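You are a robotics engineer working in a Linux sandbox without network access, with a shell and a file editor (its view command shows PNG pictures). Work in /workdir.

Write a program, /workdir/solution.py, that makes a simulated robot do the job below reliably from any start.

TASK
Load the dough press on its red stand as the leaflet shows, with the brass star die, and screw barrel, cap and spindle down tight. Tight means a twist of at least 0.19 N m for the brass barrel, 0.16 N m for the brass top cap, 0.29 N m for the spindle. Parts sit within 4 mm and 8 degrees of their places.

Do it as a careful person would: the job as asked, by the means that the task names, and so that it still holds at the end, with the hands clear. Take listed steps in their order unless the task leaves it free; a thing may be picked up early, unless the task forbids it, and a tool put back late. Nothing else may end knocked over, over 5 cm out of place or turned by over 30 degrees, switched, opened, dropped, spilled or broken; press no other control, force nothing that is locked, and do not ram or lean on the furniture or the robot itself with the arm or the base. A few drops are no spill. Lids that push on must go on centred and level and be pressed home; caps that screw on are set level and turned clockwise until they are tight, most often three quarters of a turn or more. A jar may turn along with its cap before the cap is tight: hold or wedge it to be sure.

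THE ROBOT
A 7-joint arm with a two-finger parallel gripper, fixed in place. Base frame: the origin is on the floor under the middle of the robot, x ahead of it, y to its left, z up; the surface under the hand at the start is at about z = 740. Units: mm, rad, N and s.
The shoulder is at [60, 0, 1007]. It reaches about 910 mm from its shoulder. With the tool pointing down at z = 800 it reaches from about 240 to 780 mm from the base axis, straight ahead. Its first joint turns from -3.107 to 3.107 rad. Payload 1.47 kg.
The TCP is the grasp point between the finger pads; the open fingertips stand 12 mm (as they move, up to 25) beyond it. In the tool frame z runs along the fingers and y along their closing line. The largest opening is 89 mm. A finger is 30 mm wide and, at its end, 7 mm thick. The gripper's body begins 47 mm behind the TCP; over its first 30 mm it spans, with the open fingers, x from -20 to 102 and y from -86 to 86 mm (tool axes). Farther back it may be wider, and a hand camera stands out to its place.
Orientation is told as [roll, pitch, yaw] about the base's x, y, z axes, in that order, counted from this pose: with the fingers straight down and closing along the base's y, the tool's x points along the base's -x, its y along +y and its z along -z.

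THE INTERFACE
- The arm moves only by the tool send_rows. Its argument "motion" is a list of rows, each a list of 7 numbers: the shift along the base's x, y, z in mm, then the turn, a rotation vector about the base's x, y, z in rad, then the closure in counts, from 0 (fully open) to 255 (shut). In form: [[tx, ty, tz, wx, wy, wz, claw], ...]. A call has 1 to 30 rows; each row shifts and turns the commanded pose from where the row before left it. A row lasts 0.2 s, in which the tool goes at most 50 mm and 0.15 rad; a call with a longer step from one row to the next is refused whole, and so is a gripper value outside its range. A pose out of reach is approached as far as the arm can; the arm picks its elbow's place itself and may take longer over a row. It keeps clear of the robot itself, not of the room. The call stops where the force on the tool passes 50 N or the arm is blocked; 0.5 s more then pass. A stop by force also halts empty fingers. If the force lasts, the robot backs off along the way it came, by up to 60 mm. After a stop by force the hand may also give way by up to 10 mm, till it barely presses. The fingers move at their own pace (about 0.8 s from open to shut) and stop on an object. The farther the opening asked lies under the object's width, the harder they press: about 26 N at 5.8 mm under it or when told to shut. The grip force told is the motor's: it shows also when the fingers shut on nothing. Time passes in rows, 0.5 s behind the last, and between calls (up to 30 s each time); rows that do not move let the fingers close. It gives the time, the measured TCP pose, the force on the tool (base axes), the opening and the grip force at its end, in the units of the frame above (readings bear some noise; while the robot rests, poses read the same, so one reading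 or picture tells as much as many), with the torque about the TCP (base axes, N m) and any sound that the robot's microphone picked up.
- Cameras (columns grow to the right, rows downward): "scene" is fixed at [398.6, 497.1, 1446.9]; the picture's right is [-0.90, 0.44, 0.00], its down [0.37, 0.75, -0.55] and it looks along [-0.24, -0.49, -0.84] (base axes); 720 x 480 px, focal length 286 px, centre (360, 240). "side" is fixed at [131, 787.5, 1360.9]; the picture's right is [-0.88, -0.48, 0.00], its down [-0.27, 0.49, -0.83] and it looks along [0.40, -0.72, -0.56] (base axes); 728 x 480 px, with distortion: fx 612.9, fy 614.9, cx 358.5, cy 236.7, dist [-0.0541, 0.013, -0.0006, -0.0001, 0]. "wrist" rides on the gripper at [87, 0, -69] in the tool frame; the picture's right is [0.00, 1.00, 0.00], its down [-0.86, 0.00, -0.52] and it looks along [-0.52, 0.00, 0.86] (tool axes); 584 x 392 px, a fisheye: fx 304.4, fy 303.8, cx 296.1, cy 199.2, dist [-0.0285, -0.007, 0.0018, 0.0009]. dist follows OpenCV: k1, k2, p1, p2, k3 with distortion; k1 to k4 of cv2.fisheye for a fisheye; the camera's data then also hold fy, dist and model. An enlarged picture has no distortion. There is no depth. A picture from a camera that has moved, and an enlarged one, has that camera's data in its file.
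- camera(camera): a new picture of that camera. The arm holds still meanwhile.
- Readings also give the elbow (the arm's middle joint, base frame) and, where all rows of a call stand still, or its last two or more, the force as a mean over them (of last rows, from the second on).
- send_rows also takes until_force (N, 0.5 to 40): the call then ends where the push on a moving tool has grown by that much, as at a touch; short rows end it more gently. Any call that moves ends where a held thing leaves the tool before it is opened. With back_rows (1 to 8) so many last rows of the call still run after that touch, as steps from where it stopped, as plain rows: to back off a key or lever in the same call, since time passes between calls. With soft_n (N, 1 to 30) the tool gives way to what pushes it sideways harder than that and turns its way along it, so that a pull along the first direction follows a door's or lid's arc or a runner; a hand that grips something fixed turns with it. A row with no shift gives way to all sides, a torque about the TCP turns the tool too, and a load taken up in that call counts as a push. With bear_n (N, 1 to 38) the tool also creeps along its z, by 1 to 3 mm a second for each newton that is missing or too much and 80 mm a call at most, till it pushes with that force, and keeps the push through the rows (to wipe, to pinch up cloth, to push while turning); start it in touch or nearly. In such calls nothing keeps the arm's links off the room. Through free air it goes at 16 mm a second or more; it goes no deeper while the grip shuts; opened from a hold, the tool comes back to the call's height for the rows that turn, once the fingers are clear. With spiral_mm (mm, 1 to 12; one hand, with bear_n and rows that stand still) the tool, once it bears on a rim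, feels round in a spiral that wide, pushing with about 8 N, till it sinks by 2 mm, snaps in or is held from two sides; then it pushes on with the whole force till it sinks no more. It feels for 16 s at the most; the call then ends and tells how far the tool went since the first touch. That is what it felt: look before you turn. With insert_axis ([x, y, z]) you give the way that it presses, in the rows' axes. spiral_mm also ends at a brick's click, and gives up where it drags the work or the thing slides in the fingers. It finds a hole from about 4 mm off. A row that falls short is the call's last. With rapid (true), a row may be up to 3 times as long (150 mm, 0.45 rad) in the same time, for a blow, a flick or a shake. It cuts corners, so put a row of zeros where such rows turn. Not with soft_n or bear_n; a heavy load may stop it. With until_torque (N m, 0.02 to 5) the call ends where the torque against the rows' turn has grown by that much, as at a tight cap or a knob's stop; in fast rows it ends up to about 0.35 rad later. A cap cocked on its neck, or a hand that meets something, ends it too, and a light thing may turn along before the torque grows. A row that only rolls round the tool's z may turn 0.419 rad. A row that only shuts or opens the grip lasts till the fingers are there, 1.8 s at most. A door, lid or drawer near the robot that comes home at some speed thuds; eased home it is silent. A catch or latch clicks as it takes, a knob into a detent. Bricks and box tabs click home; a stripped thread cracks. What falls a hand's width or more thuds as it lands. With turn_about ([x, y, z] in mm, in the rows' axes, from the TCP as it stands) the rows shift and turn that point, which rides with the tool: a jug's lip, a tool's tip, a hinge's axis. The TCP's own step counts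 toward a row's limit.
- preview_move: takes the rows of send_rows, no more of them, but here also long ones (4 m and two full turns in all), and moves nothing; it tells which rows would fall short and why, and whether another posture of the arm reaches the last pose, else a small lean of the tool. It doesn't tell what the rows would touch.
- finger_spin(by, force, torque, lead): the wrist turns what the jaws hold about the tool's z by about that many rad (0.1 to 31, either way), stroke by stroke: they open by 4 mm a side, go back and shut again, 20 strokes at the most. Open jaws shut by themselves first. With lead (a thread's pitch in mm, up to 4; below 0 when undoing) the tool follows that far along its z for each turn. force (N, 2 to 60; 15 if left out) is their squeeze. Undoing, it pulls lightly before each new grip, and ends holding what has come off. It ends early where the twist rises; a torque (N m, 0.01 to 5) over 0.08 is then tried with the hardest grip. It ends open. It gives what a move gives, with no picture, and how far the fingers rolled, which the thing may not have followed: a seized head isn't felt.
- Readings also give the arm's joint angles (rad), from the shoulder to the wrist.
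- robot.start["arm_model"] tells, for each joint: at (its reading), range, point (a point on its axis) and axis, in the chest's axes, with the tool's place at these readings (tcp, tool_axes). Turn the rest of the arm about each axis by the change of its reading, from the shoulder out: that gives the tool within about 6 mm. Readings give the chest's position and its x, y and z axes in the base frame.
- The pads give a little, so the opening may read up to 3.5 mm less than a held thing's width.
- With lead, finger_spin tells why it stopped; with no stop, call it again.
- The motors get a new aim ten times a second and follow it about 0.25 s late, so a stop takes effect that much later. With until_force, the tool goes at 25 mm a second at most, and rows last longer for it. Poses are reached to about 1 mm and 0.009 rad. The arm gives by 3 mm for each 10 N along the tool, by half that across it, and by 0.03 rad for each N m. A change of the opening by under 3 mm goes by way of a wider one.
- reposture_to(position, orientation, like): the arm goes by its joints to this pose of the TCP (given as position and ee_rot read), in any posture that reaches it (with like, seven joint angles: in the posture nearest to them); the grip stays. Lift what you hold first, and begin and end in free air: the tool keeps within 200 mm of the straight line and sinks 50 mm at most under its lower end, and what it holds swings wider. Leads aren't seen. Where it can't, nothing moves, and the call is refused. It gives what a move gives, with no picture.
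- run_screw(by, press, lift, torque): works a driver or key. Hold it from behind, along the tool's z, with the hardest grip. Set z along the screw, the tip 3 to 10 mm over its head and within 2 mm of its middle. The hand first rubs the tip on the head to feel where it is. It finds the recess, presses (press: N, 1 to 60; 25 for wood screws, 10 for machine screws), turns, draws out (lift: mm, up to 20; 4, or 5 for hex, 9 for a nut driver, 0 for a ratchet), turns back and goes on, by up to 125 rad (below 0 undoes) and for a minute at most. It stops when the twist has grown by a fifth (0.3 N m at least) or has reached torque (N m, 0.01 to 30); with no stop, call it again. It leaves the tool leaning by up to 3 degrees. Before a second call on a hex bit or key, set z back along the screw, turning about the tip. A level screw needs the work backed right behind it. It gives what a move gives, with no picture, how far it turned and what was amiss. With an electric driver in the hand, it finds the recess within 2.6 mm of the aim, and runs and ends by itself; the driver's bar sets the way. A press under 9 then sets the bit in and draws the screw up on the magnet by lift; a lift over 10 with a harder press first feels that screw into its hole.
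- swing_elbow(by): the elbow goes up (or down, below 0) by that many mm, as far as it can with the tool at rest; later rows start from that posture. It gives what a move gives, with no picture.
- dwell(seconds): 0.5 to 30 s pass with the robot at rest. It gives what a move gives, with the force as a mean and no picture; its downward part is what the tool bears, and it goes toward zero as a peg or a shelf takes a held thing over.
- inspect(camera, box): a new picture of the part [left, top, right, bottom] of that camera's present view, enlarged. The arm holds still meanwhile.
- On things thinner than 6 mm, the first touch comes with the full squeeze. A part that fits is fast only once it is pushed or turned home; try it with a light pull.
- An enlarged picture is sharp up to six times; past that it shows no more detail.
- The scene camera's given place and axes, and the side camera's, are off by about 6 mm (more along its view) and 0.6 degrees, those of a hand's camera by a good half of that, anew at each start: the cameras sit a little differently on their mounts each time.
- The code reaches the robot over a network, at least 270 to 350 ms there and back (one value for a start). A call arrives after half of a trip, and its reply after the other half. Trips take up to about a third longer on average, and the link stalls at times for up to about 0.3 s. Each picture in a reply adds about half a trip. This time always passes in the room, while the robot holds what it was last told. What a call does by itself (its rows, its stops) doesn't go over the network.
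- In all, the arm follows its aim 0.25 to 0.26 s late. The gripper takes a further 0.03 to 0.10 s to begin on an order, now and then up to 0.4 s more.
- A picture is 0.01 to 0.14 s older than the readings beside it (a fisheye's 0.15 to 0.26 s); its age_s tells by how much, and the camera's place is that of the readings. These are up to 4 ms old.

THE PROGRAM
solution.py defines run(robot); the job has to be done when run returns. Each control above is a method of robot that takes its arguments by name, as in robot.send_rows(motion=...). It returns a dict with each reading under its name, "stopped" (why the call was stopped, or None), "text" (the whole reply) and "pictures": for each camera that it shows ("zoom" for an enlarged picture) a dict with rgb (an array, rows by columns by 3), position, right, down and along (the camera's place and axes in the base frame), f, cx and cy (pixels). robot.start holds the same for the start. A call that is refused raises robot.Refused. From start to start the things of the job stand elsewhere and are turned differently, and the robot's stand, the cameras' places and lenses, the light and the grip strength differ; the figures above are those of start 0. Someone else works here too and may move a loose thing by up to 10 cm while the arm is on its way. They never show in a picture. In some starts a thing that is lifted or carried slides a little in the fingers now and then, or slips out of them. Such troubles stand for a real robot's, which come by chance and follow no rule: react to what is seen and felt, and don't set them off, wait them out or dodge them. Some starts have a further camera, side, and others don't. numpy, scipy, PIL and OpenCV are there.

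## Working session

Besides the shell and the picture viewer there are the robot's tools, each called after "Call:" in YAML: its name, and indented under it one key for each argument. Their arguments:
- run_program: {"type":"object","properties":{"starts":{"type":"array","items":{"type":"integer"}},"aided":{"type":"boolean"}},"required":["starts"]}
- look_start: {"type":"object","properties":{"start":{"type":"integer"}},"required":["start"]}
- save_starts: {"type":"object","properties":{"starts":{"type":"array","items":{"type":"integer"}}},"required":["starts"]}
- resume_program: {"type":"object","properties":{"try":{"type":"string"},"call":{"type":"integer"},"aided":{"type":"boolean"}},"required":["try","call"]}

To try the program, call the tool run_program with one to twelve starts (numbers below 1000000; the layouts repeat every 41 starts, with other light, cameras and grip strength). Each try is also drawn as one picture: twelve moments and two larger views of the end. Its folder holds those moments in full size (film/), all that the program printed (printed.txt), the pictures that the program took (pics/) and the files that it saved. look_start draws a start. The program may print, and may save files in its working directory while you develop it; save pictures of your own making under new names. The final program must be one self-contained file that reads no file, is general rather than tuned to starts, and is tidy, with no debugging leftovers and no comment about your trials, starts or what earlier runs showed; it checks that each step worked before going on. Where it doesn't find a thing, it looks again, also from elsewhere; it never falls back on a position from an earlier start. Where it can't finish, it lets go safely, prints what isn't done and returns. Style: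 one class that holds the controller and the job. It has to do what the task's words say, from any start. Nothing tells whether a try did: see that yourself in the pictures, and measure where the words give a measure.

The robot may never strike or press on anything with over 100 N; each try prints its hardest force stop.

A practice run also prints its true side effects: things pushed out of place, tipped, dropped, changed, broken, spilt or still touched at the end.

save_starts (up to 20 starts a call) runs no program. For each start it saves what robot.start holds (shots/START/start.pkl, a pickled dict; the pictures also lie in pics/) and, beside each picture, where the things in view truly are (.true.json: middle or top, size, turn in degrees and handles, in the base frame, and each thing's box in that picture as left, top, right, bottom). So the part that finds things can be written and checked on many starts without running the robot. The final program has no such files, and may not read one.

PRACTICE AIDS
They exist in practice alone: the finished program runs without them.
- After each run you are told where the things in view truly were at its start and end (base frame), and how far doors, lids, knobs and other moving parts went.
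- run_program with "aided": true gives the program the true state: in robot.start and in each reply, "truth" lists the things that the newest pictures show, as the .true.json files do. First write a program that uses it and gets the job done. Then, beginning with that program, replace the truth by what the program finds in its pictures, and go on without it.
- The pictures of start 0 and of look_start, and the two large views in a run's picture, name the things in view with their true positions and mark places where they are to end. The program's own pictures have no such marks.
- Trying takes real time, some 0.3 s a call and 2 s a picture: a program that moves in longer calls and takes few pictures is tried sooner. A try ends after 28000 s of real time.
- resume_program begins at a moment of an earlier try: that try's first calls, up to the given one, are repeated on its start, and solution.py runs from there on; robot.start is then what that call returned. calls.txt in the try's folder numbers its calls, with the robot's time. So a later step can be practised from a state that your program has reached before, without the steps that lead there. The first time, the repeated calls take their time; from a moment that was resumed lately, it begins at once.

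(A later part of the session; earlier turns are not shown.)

View /workdir/v/ends055.png

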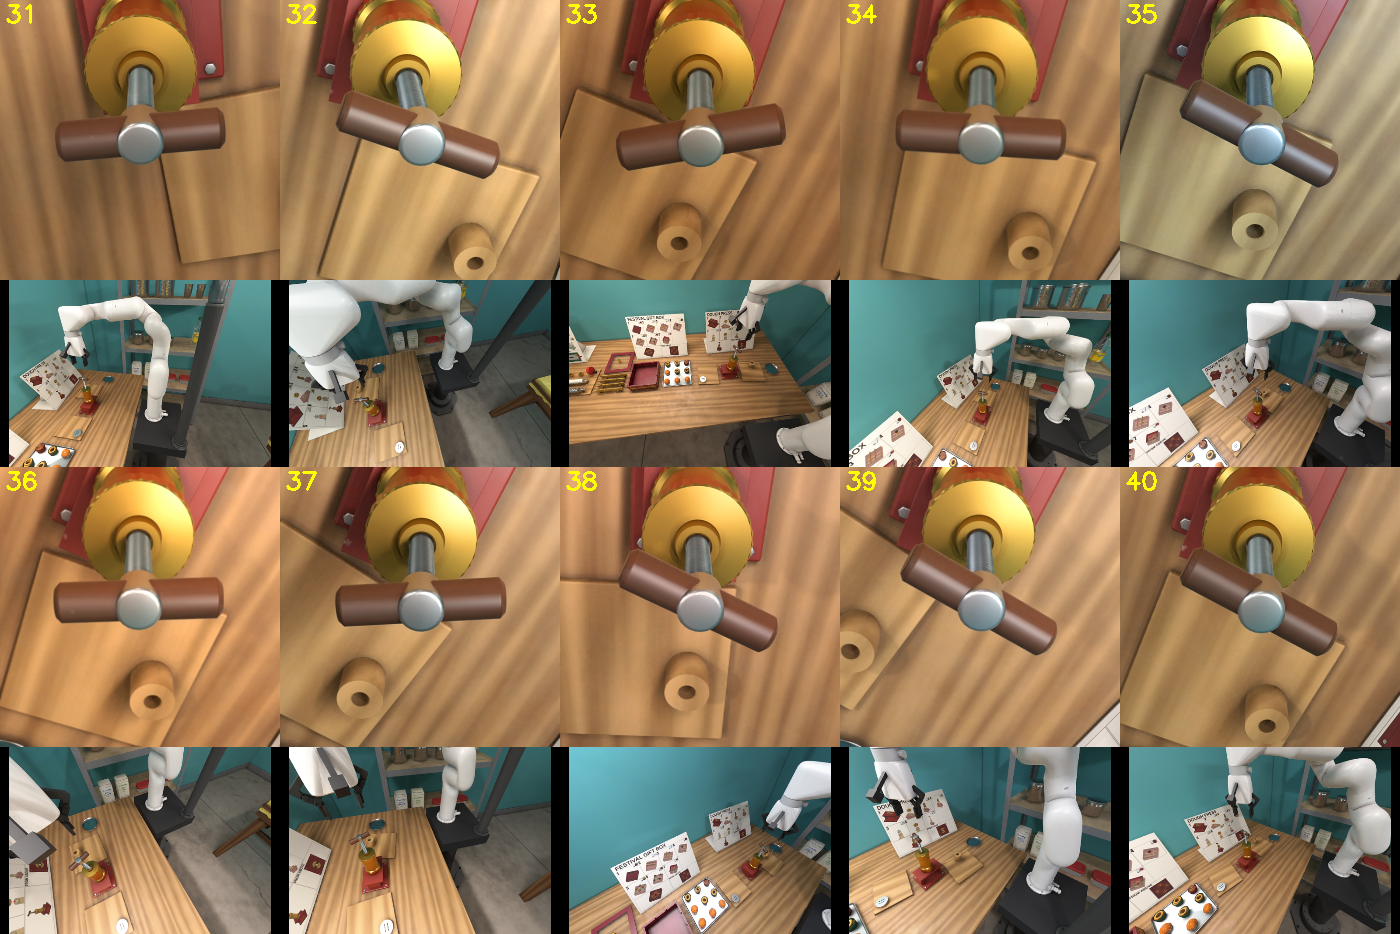

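Call:
run_program:
  starts: [2050,2053,2055,2057,2060,2062,2065,2067,2069,2073,2075,2078]

```text
start 2050: the program ran to its end; ended at 1152 s after 475 calls; force stops 0; side effects: none; picture: runs/056_start2050/film.png
truly, at the start (base frame, mm): brass star die middle [436.0, 300.0, 746.0], turned 157.0 degrees; dough roll middle [718.0, 173.0, 764.0], turned -61.0 degrees; white piston middle [640.0, 288.0, 759.0], turned 49.0 degrees; brass barrel middle [731.0, 351.0, 767.0], turned -116.0 degrees; brass top cap middle [468.0, 20.0, 762.0], turned -176.0 degrees; spindle middle [551.0, 87.0, 796.0], turned -102.0 degrees; steel ribbon die middle [527.0, 493.0, 755.0], turned -94.0 degrees; die board middle [575.0, 448.0, 745.0], turned -94.0 degrees; spindle board middle [507.0, 97.0, 765.0], turned -102.0 degrees; orange laddu middle [540.0, 590.0, 763.0], turned -176.0 degrees
truly, at the end (base frame, mm): brass star die middle [571.0, 270.0, 816.0], turned 138.0 degrees; dough roll middle [569.0, 270.0, 846.0], turned -72.0 degrees; white piston middle [571.0, 270.0, 883.0], turned 58.0 degrees; brass barrel middle [570.0, 270.0, 851.0], turned -93.0 degrees; brass top cap middle [570.0, 270.0, 899.0], turned -147.0 degrees; spindle middle [570.0, 270.0, 942.0], turned 27.0 degrees; spindle board middle [507.0, 97.0, 765.0], turned -102.0 degrees; die board middle [575.0, 448.0, 745.0], turned -94.0 degrees; steel ribbon die middle [527.0, 493.0, 755.0], turned -94.0 degrees; press leaflet middle [860.0, 39.0, 873.0], turned -91.0 degrees
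Trying again: the brass star die slipped out.
Trying again: the dough roll isn't where it was.
The press is loaded and screwed tight.

start 2053: the program ran to its end; ended at 869 s after 336 calls; force stops 0; side effects: none; picture: runs/056_start2053/film.png
truly, at the start (base frame, mm): brass star die middle [451.0, 17.0, 746.0], turned -151.0 degrees; dough roll middle [476.0, -180.0, 764.0], turned 84.0 degrees; white piston middle [782.0, 110.0, 753.0], turned 7.0 degrees; brass barrel middle [457.0, 117.0, 787.0], turned -69.0 degrees; brass top cap middle [759.0, -174.0, 752.0], turned -27.0 degrees; spindle middle [690.0, -55.0, 796.0], turned -90.0 degrees
truly, at the end (base frame, mm): brass star die middle [620.0, 120.0, 816.0], turned -135.0 degrees; dough roll middle [621.0, 120.0, 846.0], turned 112.0 degrees; white piston middle [620.0, 120.0, 883.0], turned -3.0 degrees; brass barrel middle [620.0, 120.0, 851.0], turned -75.0 degrees; brass top cap middle [620.0, 120.0, 899.0], turned -8.0 degrees; spindle middle [620.0, 120.0, 942.0], turned -23.0 degrees; spindle board middle [645.0, -55.0, 765.0], turned -90.0 degrees; die board middle [645.0, 285.0, 745.0], turned -90.0 degrees; steel ribbon die middle [595.0, 327.0, 755.0], turned -90.0 degrees; press leaflet middle [939.0, 23.0, 873.0], turned -84.0 degrees
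The press is loaded and screwed tight.

start 2055: the program ran to its end; ended at 979 s after 413 calls; force stops 0; side effects: none; picture: runs/056_start2055/film.png
truly, at the start (base frame, mm): brass star die middle [410.0, 157.0, 746.0], turned -172.0 degrees; dough roll middle [676.0, 63.0, 764.0], turned 58.0 degrees; white piston middle [336.0, 100.0, 753.0], turned -164.0 degrees; brass barrel middle [367.0, 305.0, 787.0], turned 67.0 degrees; brass top cap middle [568.0, -106.0, 759.0], turned -13.0 degrees; spindle middle [592.0, 50.0, 796.0], turned -92.0 degrees; steel ribbon die middle [495.0, 427.0, 755.0], turned -90.0 degrees; orange laddu middle [490.0, 540.0, 763.0], turned -176.0 degrees; orange laddu middle [490.0, 613.0, 763.0], turned 137.0 degrees; die board middle [545.0, 385.0, 745.0], turned -90.0 degrees; cup of fried rings middle [563.0, 540.0, 760.0], turned -35.0 degrees; orange laddu middle [490.0, 686.0, 763.0], turned 90.0 degrees; cup of fried rings middle [563.0, 613.0, 760.0], turned -82.0 degrees; square steel tray middle [563.0, 613.0, 746.0], turned -90.0 degrees
truly, at the end (base frame, mm): brass star die middle [521.0, 220.0, 816.0], turned -179.0 degrees; dough roll middle [519.0, 220.0, 846.0], turned 87.0 degrees; white piston middle [519.0, 221.0, 883.0], turned -169.0 degrees; brass barrel middle [520.0, 220.0, 851.0], turned 20.0 degrees; brass top cap middle [520.0, 220.0, 899.0], turned 17.0 degrees; spindle middle [520.0, 220.0, 942.0], turned 30.0 degrees; spindle board middle [547.0, 51.0, 765.0], turned -92.0 degrees; die board middle [545.0, 385.0, 745.0], turned -90.0 degrees; steel ribbon die middle [495.0, 427.0, 755.0], turned -90.0 degrees; press leaflet middle [847.0, 128.0, 873.0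], turned -84.0 degrees
The press is loaded and screwed tight.

start 2057: the program ran to its end; ended at 1163 s after 461 calls; force stops 0; side effects: none; picture: runs/056_start2057/film.png
truly, at the start (base frame, mm): brass star die middle [588.0, 280.0, 752.0], turned -92.0 degrees; dough roll middle [650.0, -12.0, 764.0], turned -40.0 degrees; white piston middle [381.0, 151.0, 753.0], turned -134.0 degrees; brass barrel middle [653.0, 469.0, 793.0], turned 83.0 degrees; brass top cap middle [397.0, -20.0, 752.0], turned 63.0 degrees; spindle middle [595.0, 144.0, 796.0], turned -92.0 degrees; spindle board middle [551.0, 146.0, 765.0], turned -92.0 degrees; steel saucer middle [515.0, -25.0, 746.0], turned 90.0 degrees; die board middle [545.0, 485.0, 745.0], turned -90.0 degrees; steel ribbon die middle [495.0, 527.0, 755.0], turned -90.0 degrees
truly, at the end (base frame, mm): brass star die middle [520.0, 321.0, 816.0], turned -88.0 degrees; dough roll middle [520.0, 318.0, 846.0], turned -15.0 degrees; white piston middle [520.0, 320.0, 883.0], turned -98.0 degrees; brass barrel middle [520.0, 320.0, 851.0], turned 31.0 degrees; brass top cap middle [520.0, 320.0, 899.0], turned 93.0 degrees; spindle middle [520.0, 320.0, 942.0], turned 26.0 degrees; die board middle [545.0, 485.0, 745.0], turned -90.0 degrees; spindle board middle [551.0, 146.0, 765.0], turned -92.0 degrees; steel ribbon die middle [495.0, 527.0, 755.0], turned -90.0 degrees; press leaflet middle [805.0, 134.0, 873.0], turned -95.0 degrees
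Trying again: the white piston slipped out.
The press is loaded and screwed tight.

start 2060: the program ran to its end; ended at 1023 s after 427 calls; force stops 0; side effects: none; picture: runs/056_start2060/film.png
truly, at the start (base frame, mm): brass star die middle [595.0, 305.0, 751.0], turned 137.0 degrees; dough roll middle [615.0, -98.0, 764.0], turned -85.0 degrees; white piston middle [522.0, 50.0, 763.0], turned 53.0 degrees; brass barrel middle [700.0, 417.0, 787.0], turned -103.0 degrees; brass top cap middle [655.0, 206.0, 752.0], turned -133.0 degrees; spindle middle [582.0, 52.0, 796.0], turned -90.0 degrees; steel saucer middle [515.0, -125.0, 746.0], turned 90.0 degrees; spindle board middle [537.0, 52.0, 765.0], turned -90.0 degrees
truly, at the end (base frame, mm): brass star die middle [519.0, 220.0, 816.0], turned 148.0 degrees; dough roll middle [519.0, 221.0, 846.0], turned -27.0 degrees; white piston middle [519.0, 220.0, 883.0], turned 90.0 degrees; brass barrel middle [520.0, 220.0, 851.0], turned -148.0 degrees; brass top cap middle [520.0, 220.0, 899.0], turned -132.0 degrees; spindle middle [520.0, 220.0, 942.0], turned 26.0 degrees; spindle board middle [537.0, 52.0, 765.0], turned -90.0 degrees; die board middle [542.0, 391.0, 745.0], turned -86.0 degrees; steel ribbon die middle [489.0, 429.0, 755.0], turned -86.0 degrees; press leaflet middle [850.0, 121.0, 873.0], turned -96.0 degrees
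The press is loaded and screwed tight.

start 2062: the program ran to its end; ended at 990 s after 412 calls; force stops 0; side effects: none; picture: runs/056_start2062/film.png
truly, at the start (base frame, mm): brass star die middle [471.0, 419.0, 751.0], turned -46.0 degrees; dough roll middle [400.0, -109.0, 764.0], turned -60.0 degrees; white piston middle [417.0, 1.0, 753.0], turned 85.0 degrees; brass barrel middle [723.0, 348.0, 787.0], turned -110.0 degrees; brass top cap middle [658.0, 220.0, 757.0], turned 53.0 degrees; spindle middle [640.0, 95.0, 796.0], turned -90.0 degrees; rice flour tin lid middle [350.0, -490.0, 1064.0], turned 90.0 degrees; rice flour tin middle [350.0, -490.0, 1008.0], turned 90.0 degrees; steel saucer middle [565.0, -75.0, 746.0], turned 90.0 degrees; split dal tin lid middle [180.0, -490.0, 1044.0], turned 90.0 degrees; split dal tin middle [180.0, -490.0, 998.0], turned 90.0 degrees; spindle board middle [595.0, 95.0, 765.0], turned -90.0 degrees
truly, at the end (base frame, mm): brass star die middle [571.0, 269.0, 816.0], turned -104.0 degrees; dough roll middle [570.0, 269.0, 846.0], turned -23.0 degrees; white piston middle [570.0, 270.0, 883.0], turned 108.0 degrees; brass barrel middle [570.0, 270.0, 851.0], turned -148.0 degrees; brass top cap middle [570.0, 270.0, 899.0], turned 61.0 degrees; spindle middle [570.0, 270.0, 942.0], turned 28.0 degrees; die board middle [576.0, 431.0, 745.0], turned -100.0 degrees; spindle board middle [595.0, 95.0, 765.0], turned -90.0 degrees; steel ribbon die middle [534.0, 481.0, 755.0], turned -100.0 degrees; press leaflet middle [838.0, 74.0, 873.0], turned -97.0 degrees
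The press is loaded and screwed tight.

start 2065: the program ran to its end; ended at 961 s after 396 calls; force stops 0; side effects: none; picture: runs/056_start2065/film.png
truly, at the start (base frame, mm): brass star die middle [414.0, 162.0, 746.0], turned 26.0 degrees; dough roll middle [610.0, -140.0, 764.0], turned -140.0 degrees; white piston middle [697.0, 266.0, 753.0], turned 118.0 degrees; brass barrel middle [558.0, 492.0, 797.0], turned 66.0 degrees; brass top cap middle [435.0, 40.0, 752.0], turned -42.0 degrees; spindle middle [627.0, 89.0, 796.0], turned -89.0 degrees; steel ribbon die middle [465.0, 503.0, 755.0], turned -90.0 degrees; die board middle [515.0, 461.0, 745.0], turned -90.0 degrees
truly, at the end (base frame, mm): brass star die middle [520.0, 271.0, 816.0], turned 40.0 degrees; dough roll middle [521.0, 269.0, 846.0], turned -76.0 degrees; white piston middle [520.0, 270.0, 883.0], turned 107.0 degrees; brass barrel middle [520.0, 270.0, 851.0], turned 29.0 degrees; brass top cap middle [520.0, 270.0, 899.0], turned -15.0 degrees; spindle middle [520.0, 270.0, 942.0], turned 25.0 degrees; spindle board middle [582.0, 88.0, 765.0], turned -89.0 degrees; die board middle [515.0, 461.0, 745.0], turned -90.0 degrees; steel ribbon die middle [465.0, 503.0, 755.0], turned -90.0 degrees; press leaflet middle [851.0, 249.0, 873.0], turned -93.0 degrees
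The press is loaded and screwed tight.

start 2067: the program ran to its end; ended at 1051 s after 442 calls; force stops 0; side effects: none; picture: runs/056_start2067/film.png
truly, at the start (base frame, mm): brass star die middle [655.0, 315.0, 746.0], turned 74.0 degrees; dough roll middle [607.0, 8.0, 764.0], turned -180.0 degrees; white piston middle [669.0, 165.0, 753.0], turned 87.0 degrees; brass barrel middle [521.0, 460.0, 797.0], turned -163.0 degrees; brass top cap middle [445.0, 368.0, 757.0], turned -162.0 degrees; spindle middle [590.0, 145.0, 796.0], turned -90.0 degrees
truly, at the end (base frame, mm): brass star die middle [519.0, 320.0, 816.0], turned 56.0 degrees; dough roll middle [522.0, 319.0, 846.0], turned 180.0 degrees; white piston middle [520.0, 320.0, 883.0], turned 103.0 degrees; brass barrel middle [520.0, 320.0, 851.0], turned 127.0 degrees; brass top cap middle [520.0, 320.0, 899.0], turned 153.0 degrees; spindle middle [520.0, 320.0, 942.0], turned 11.0 degrees; spindle board middle [545.0, 145.0, 765.0], turned -90.0 degrees; die board middle [497.0, 505.0, 745.0], turned -94.0 degrees; press leaflet middle [821.0, 226.0, 873.0], turned -93.0 degrees; steel ribbon die middle [450.0, 551.0, 755.0], turned -94.0 degrees
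Trying again: the dough roll slipped out.
The press is loaded and screwed tight.

start 2069: the program ran to its end; ended at 862 s after 334 calls; force stops 0; side effects: none; picture: runs/056_start2069/film.png
truly, at the start (base frame, mm): brass star die middle [534.0, -489.0, 753.0], turned -151.0 degrees; dough roll middle [211.0, -435.0, 764.0], turned 148.0 degrees; white piston middle [228.0, -684.0, 763.0], turned 99.0 degrees; brass barrel middle [299.0, -371.0, 787.0], turned 178.0 degrees; brass top cap middle [424.0, -569.0, 757.0], turned -174.0 degrees; spindle middle [341.0, -716.0, 796.0], turned -133.0 degrees; steel ribbon die middle [539.0, -323.0, 755.0], turned -133.0 degrees; orange laddu middle [587.0, -248.0, 763.0], turned 139.0 degrees; cup of fried rings middle [638.0, -299.0, 760.0], turned -80.0 degrees; die board middle [547.0, -388.0, 745.0], turned -133.0 degrees; orange laddu middle [638.0, -196.0, 763.0], turned 92.0 degrees; cup of fried rings middle [690.0, -248.0, 760.0], turned -127.0 degrees; cup of fried coils middle [690.0, -351.0, 760.0], turned 61.0 degrees; square steel tray middle [690.0, -248.0, 746.0], turned -135.0 degrees; orange laddu middle [690.0, -144.0, 763.0], turned 45.0 degrees; cup of fried rings middle [742.0, -299.0, 760.0], turned 14.0 degrees
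truly, at the end (base frame, mm): brass star die middle [382.0, -495.0, 816.0], turned -121.0 degrees; dough roll middle [382.0, -495.0, 846.0], turned 166.0 degrees; white piston middle [381.0, -496.0, 883.0], turned 116.0 degrees; brass barrel middle [382.0, -495.0, 851.0], turned 176.0 degrees; brass top cap middle [382.0, -495.0, 899.0], turned -170.0 degrees; spindle middle [382.0, -495.0, 942.0], turned -98.0 degrees; spindle board middle [308.0, -685.0, 765.0], turned -133.0 degrees; die board middle [547.0, -388.0, 745.0], turned -133.0 degrees; steel ribbon die middle [539.0, -323.0, 755.0], turned -133.0 degrees; press leaflet middle [577.0, -778.0, 873.0], turned -141.0 degrees
The press is loaded and screwed tight.

start 2073: the program ran to its end; ended at 970 s after 404 calls; force stops 0; side effects: none; picture: runs/056_start2073/film.png
truly, at the start (base frame, mm): brass star die middle [651.0, 349.0, 746.0], turned 136.0 degrees; dough roll middle [317.0, -41.0, 764.0], turned -117.0 degrees; white piston middle [648.0, 71.0, 760.0], turned 134.0 degrees; brass barrel middle [542.0, 442.0, 797.0], turned 157.0 degrees; brass top cap middle [303.0, 241.0, 752.0], turned 83.0 degrees; spindle middle [596.0, 148.0, 796.0], turned -89.0 degrees; spindle board middle [551.0, 147.0, 765.0], turned -89.0 degrees; steel saucer middle [515.0, -25.0, 746.0], turned 90.0 degrees
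truly, at the end (base frame, mm): brass star die middle [519.0, 320.0, 816.0], turned 120.0 degrees; dough roll middle [520.0, 322.0, 846.0], turned -75.0 degrees; white piston middle [520.0, 319.0, 883.0], turned 164.0 degrees; brass barrel middle [520.0, 320.0, 851.0], turned 98.0 degrees; brass top cap middle [520.0, 320.0, 899.0], turned 75.0 degrees; spindle middle [520.0, 320.0, 942.0], turned 30.0 degrees; spindle board middle [551.0, 147.0, 765.0], turned -89.0 degrees; die board middle [502.0, 495.0, 745.0], turned -74.0 degrees; steel ribbon die middle [442.0, 521.0, 755.0], turned -74.0 degrees; press leaflet middle [837.0, 211.0, 873.0], turned -86.0 degrees
Trying again: the brass top cap slipped out.
The press is loaded and screwed tight.

start 2075: the program ran to its end; ended at 1033 s after 380 calls; force stops 0; side effects: none; picture: runs/056_start2075/film.png
truly, at the start (base frame, mm): brass star die middle [662.0, 359.0, 746.0], turned 82.0 degrees; dough roll middle [512.0, 22.0, 764.0], turned 170.0 degrees; white piston middle [365.0, 336.0, 753.0], turned -124.0 degrees; brass barrel middle [568.0, 436.0, 797.0], turned -161.0 degrees; brass top cap middle [628.0, 12.0, 761.0], turned 124.0 degrees; spindle middle [604.0, 156.0, 796.0], turned -89.0 degrees; steel ribbon die middle [460.0, 535.0, 755.0], turned -84.0 degrees; die board middle [514.0, 499.0, 745.0], turned -84.0 degrees; orange laddu middle [490.0, 640.0, 763.0], turned -176.0 degrees; cup of fried rings middle [563.0, 640.0, 760.0], turned -35.0 degrees; orange laddu middle [490.0, 713.0, 763.0], turned 137.0 degrees
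truly, at the end (base frame, mm): brass star die middle [520.0, 320.0, 816.0], turned 66.0 degrees; dough roll middle [521.0, 321.0, 846.0], turned -170.0 degrees; white piston middle [520.0, 320.0, 883.0], turned -142.0 degrees; brass barrel middle [520.0, 320.0, 851.0], turned -171.0 degrees; brass top cap middle [520.0, 320.0, 899.0], turned 136.0 degrees; spindle middle [520.0, 320.0, 942.0], turned 6.0 degrees; spindle board middle [559.0, 155.0, 765.0], turned -89.0 degrees; die board middle [514.0, 499.0, 745.0], turned -84.0 degrees; press leaflet middle [815.0, 295.0, 873.0], turned -91.0 degrees; steel ribbon die middle [460.0, 535.0, 755.0], turned -84.0 degrees
Trying again: the brass top cap slipped out.
Trying again: the spindle slipped out.
The press is loaded and screwed tight.

start 2078: the program ran to its end; ended at 1043 s after 433 calls; force stops 0; side effects: none; picture: runs/056_start2078/film.png
truly, at the start (base frame, mm): brass star die middle [570.0, 485.0, 756.0], turned -105.0 degrees; dough roll middle [429.0, 98.0, 764.0], turned -18.0 degrees; white piston middle [387.0, 165.0, 753.0], turned 28.0 degrees; brass barrel middle [674.0, 468.0, 792.0], turned 171.0 degrees; brass top cap middle [665.0, -20.0, 752.0], turned 39.0 degrees; spindle middle [637.0, 148.0, 796.0], turned -85.0 degrees; spindle board middle [592.0, 144.0, 765.0], turned -85.0 degrees; steel saucer middle [515.0, -25.0, 746.0], turned 90.0 degrees
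truly, at the end (base frame, mm): brass star die middle [521.0, 320.0, 816.0], turned -118.0 degrees; dough roll middle [522.0, 321.0, 846.0], turned -4.0 degrees; white piston middle [520.0, 320.0, 883.0], turned 36.0 degrees; brass barrel middle [520.0, 320.0, 851.0], turned 68.0 degrees; brass top cap middle [520.0, 320.0, 899.0], turned 84.0 degrees; spindle middle [520.0, 320.0, 942.0], turned 25.0 degrees; spindle board middle [592.0, 144.0, 765.0], turned -85.0 degrees; die board middle [564.0, 515.0, 745.0], turned -90.0 degrees; steel ribbon die middle [514.0, 557.0, 755.0], turned -90.0 degrees; press leaflet middle [836.0, 161.0, 873.0], turned -94.0 degrees
Trying again: the brass top cap slipped out.
The press is loaded and screwed tight.
```

```bash
cd /workdir && python - <<'P'
import glob,cv2,numpy as np
tiles=[]
for d in sorted(glob.glob('runs/056_start*')):
    a=cv2.resize(cv2.imread(sorted(glob.glob(d+'/pics/*.png'))[-1]),(230,230))
    g=cv2.resize(cv2.imread(sorted(glob.glob(d+'/film/*.png'))[-1]),(230,153))
    t=np.vstack([a,g]); cv2.putText(t,d[-4:],(5,22),0,0.7,(0,255,255),2)
    tiles.append(t)
cv2.imwrite('v/ends056.png',np.vstack([np.hstack(tiles[:6]),np.hstack(tiles[6:])]))
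P
echo slips $(cat runs/05[56]_start*/printed.txt | grep -c slipped) in $(grep -l slipped runs/05[56]_start*/printed.txt | wc -l)
echo moved $(cat runs/05[56]_start*/printed.txt | grep -c "where it was") in $(grep -l "where it was" runs/05[56]_start*/printed.txt | wc -l)
cat runs/05[56]_start*/printed.txt | grep -v -E "slipped|where it was" | sort | uniq -c
cmp solution.py runs/056_start2078/solution.py && cmp solution.py runs/055_start31/solution.py && echo same; tail -42 solution.py
```

```text
slips 13 in 8
moved 6 in 6
     22 The press is loaded and screwed tight.
same
        self.tried, self.awkward = [], []
        if not self.persist(lambda: self.advance(step), 50):
            raise Failure(f"the {shape.name} couldn't be loaded")
        self.loaded[shape] = self.loose.pop(shape)

    def recover(self):
        """Draws the hand back and, if the part has left it, notes where that part has likely come down."""
        if self.hold and not self.holding:
            shape = self.hold.shape
            place = (self.tool @ self.hold.held).at(shape.mark)
            self.loose[shape] = shape.resting(place, self.around.height(place), np.eye(3))
            self.die_in_doubt |= shape is BARREL and self.on_axis(place, 120)
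            self.hold = None
            self.grip(max(self.state["opening"] + 12, 40))
        self.shift(-self.tool.axis * 40)

    def stand_clear(self):
        """Puts down whatever the hand still holds, and lifts the hand off the work."""
        if self.holding:
            try:
                self.set_down()
            except Mishap:
                self.feel(UP * (TABLE - self.tool.p[2]), 4, 4)
                self.let_go()
        self.shift(UP * max(TABLE + 260 - self.tool.p[2], 0), 45)

    def run(self):
        try:
            if not self.persist(self.find_stand, 2):
                raise Failure("the red stand wasn't found")
            self.persist(self.survey, 3)
            for step in STEPS:
                self.load(step)
            print("The press is loaded and screwed tight.")
        except (Failure, Mishap, self.robot.Refused) as trouble:
            left = ", ".join(step.shape.name for step in STEPS if step.shape not in self.loaded)
            print(f"Stopped, as {trouble}. Not done: {left}.")
        self.stand_clear()


def run(robot):
    DoughPressJob(robot).run()
```

View /workdir/v/ends056.png

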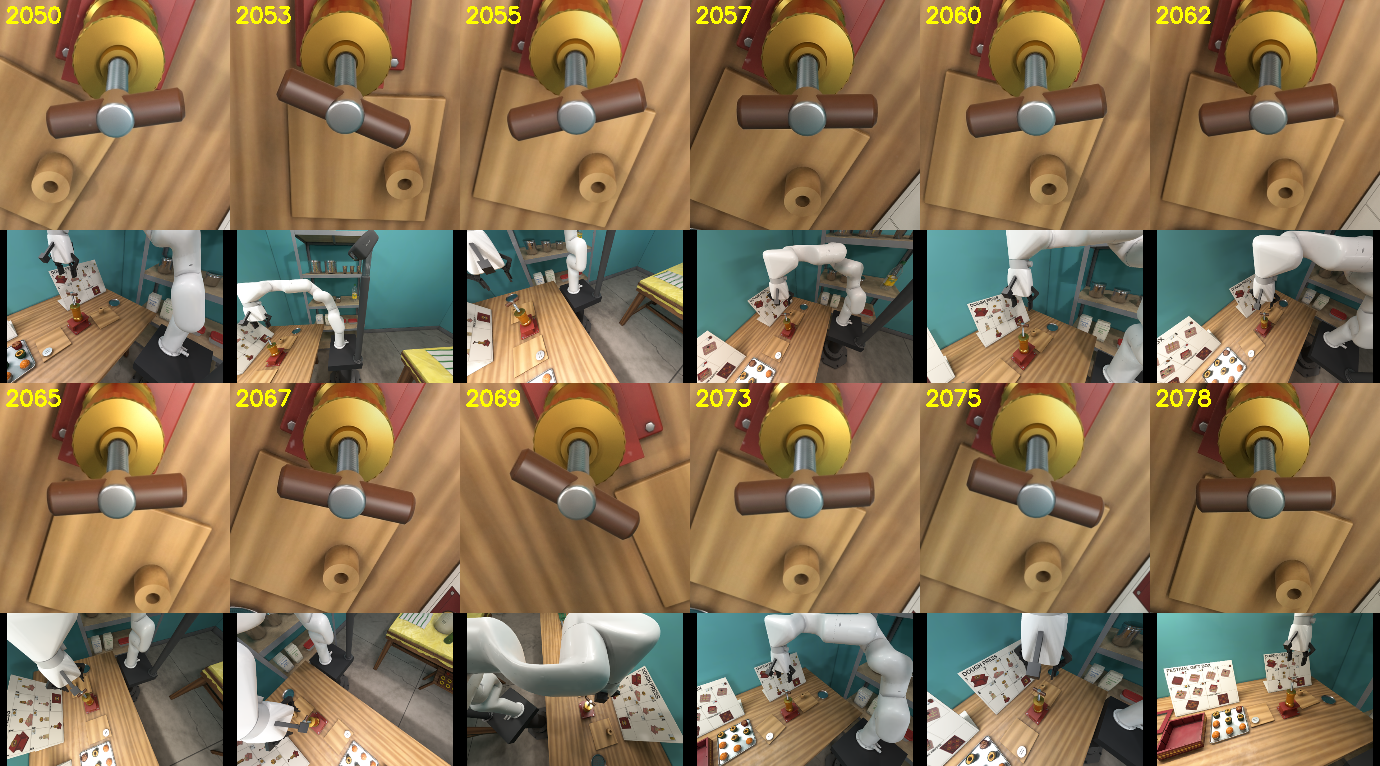

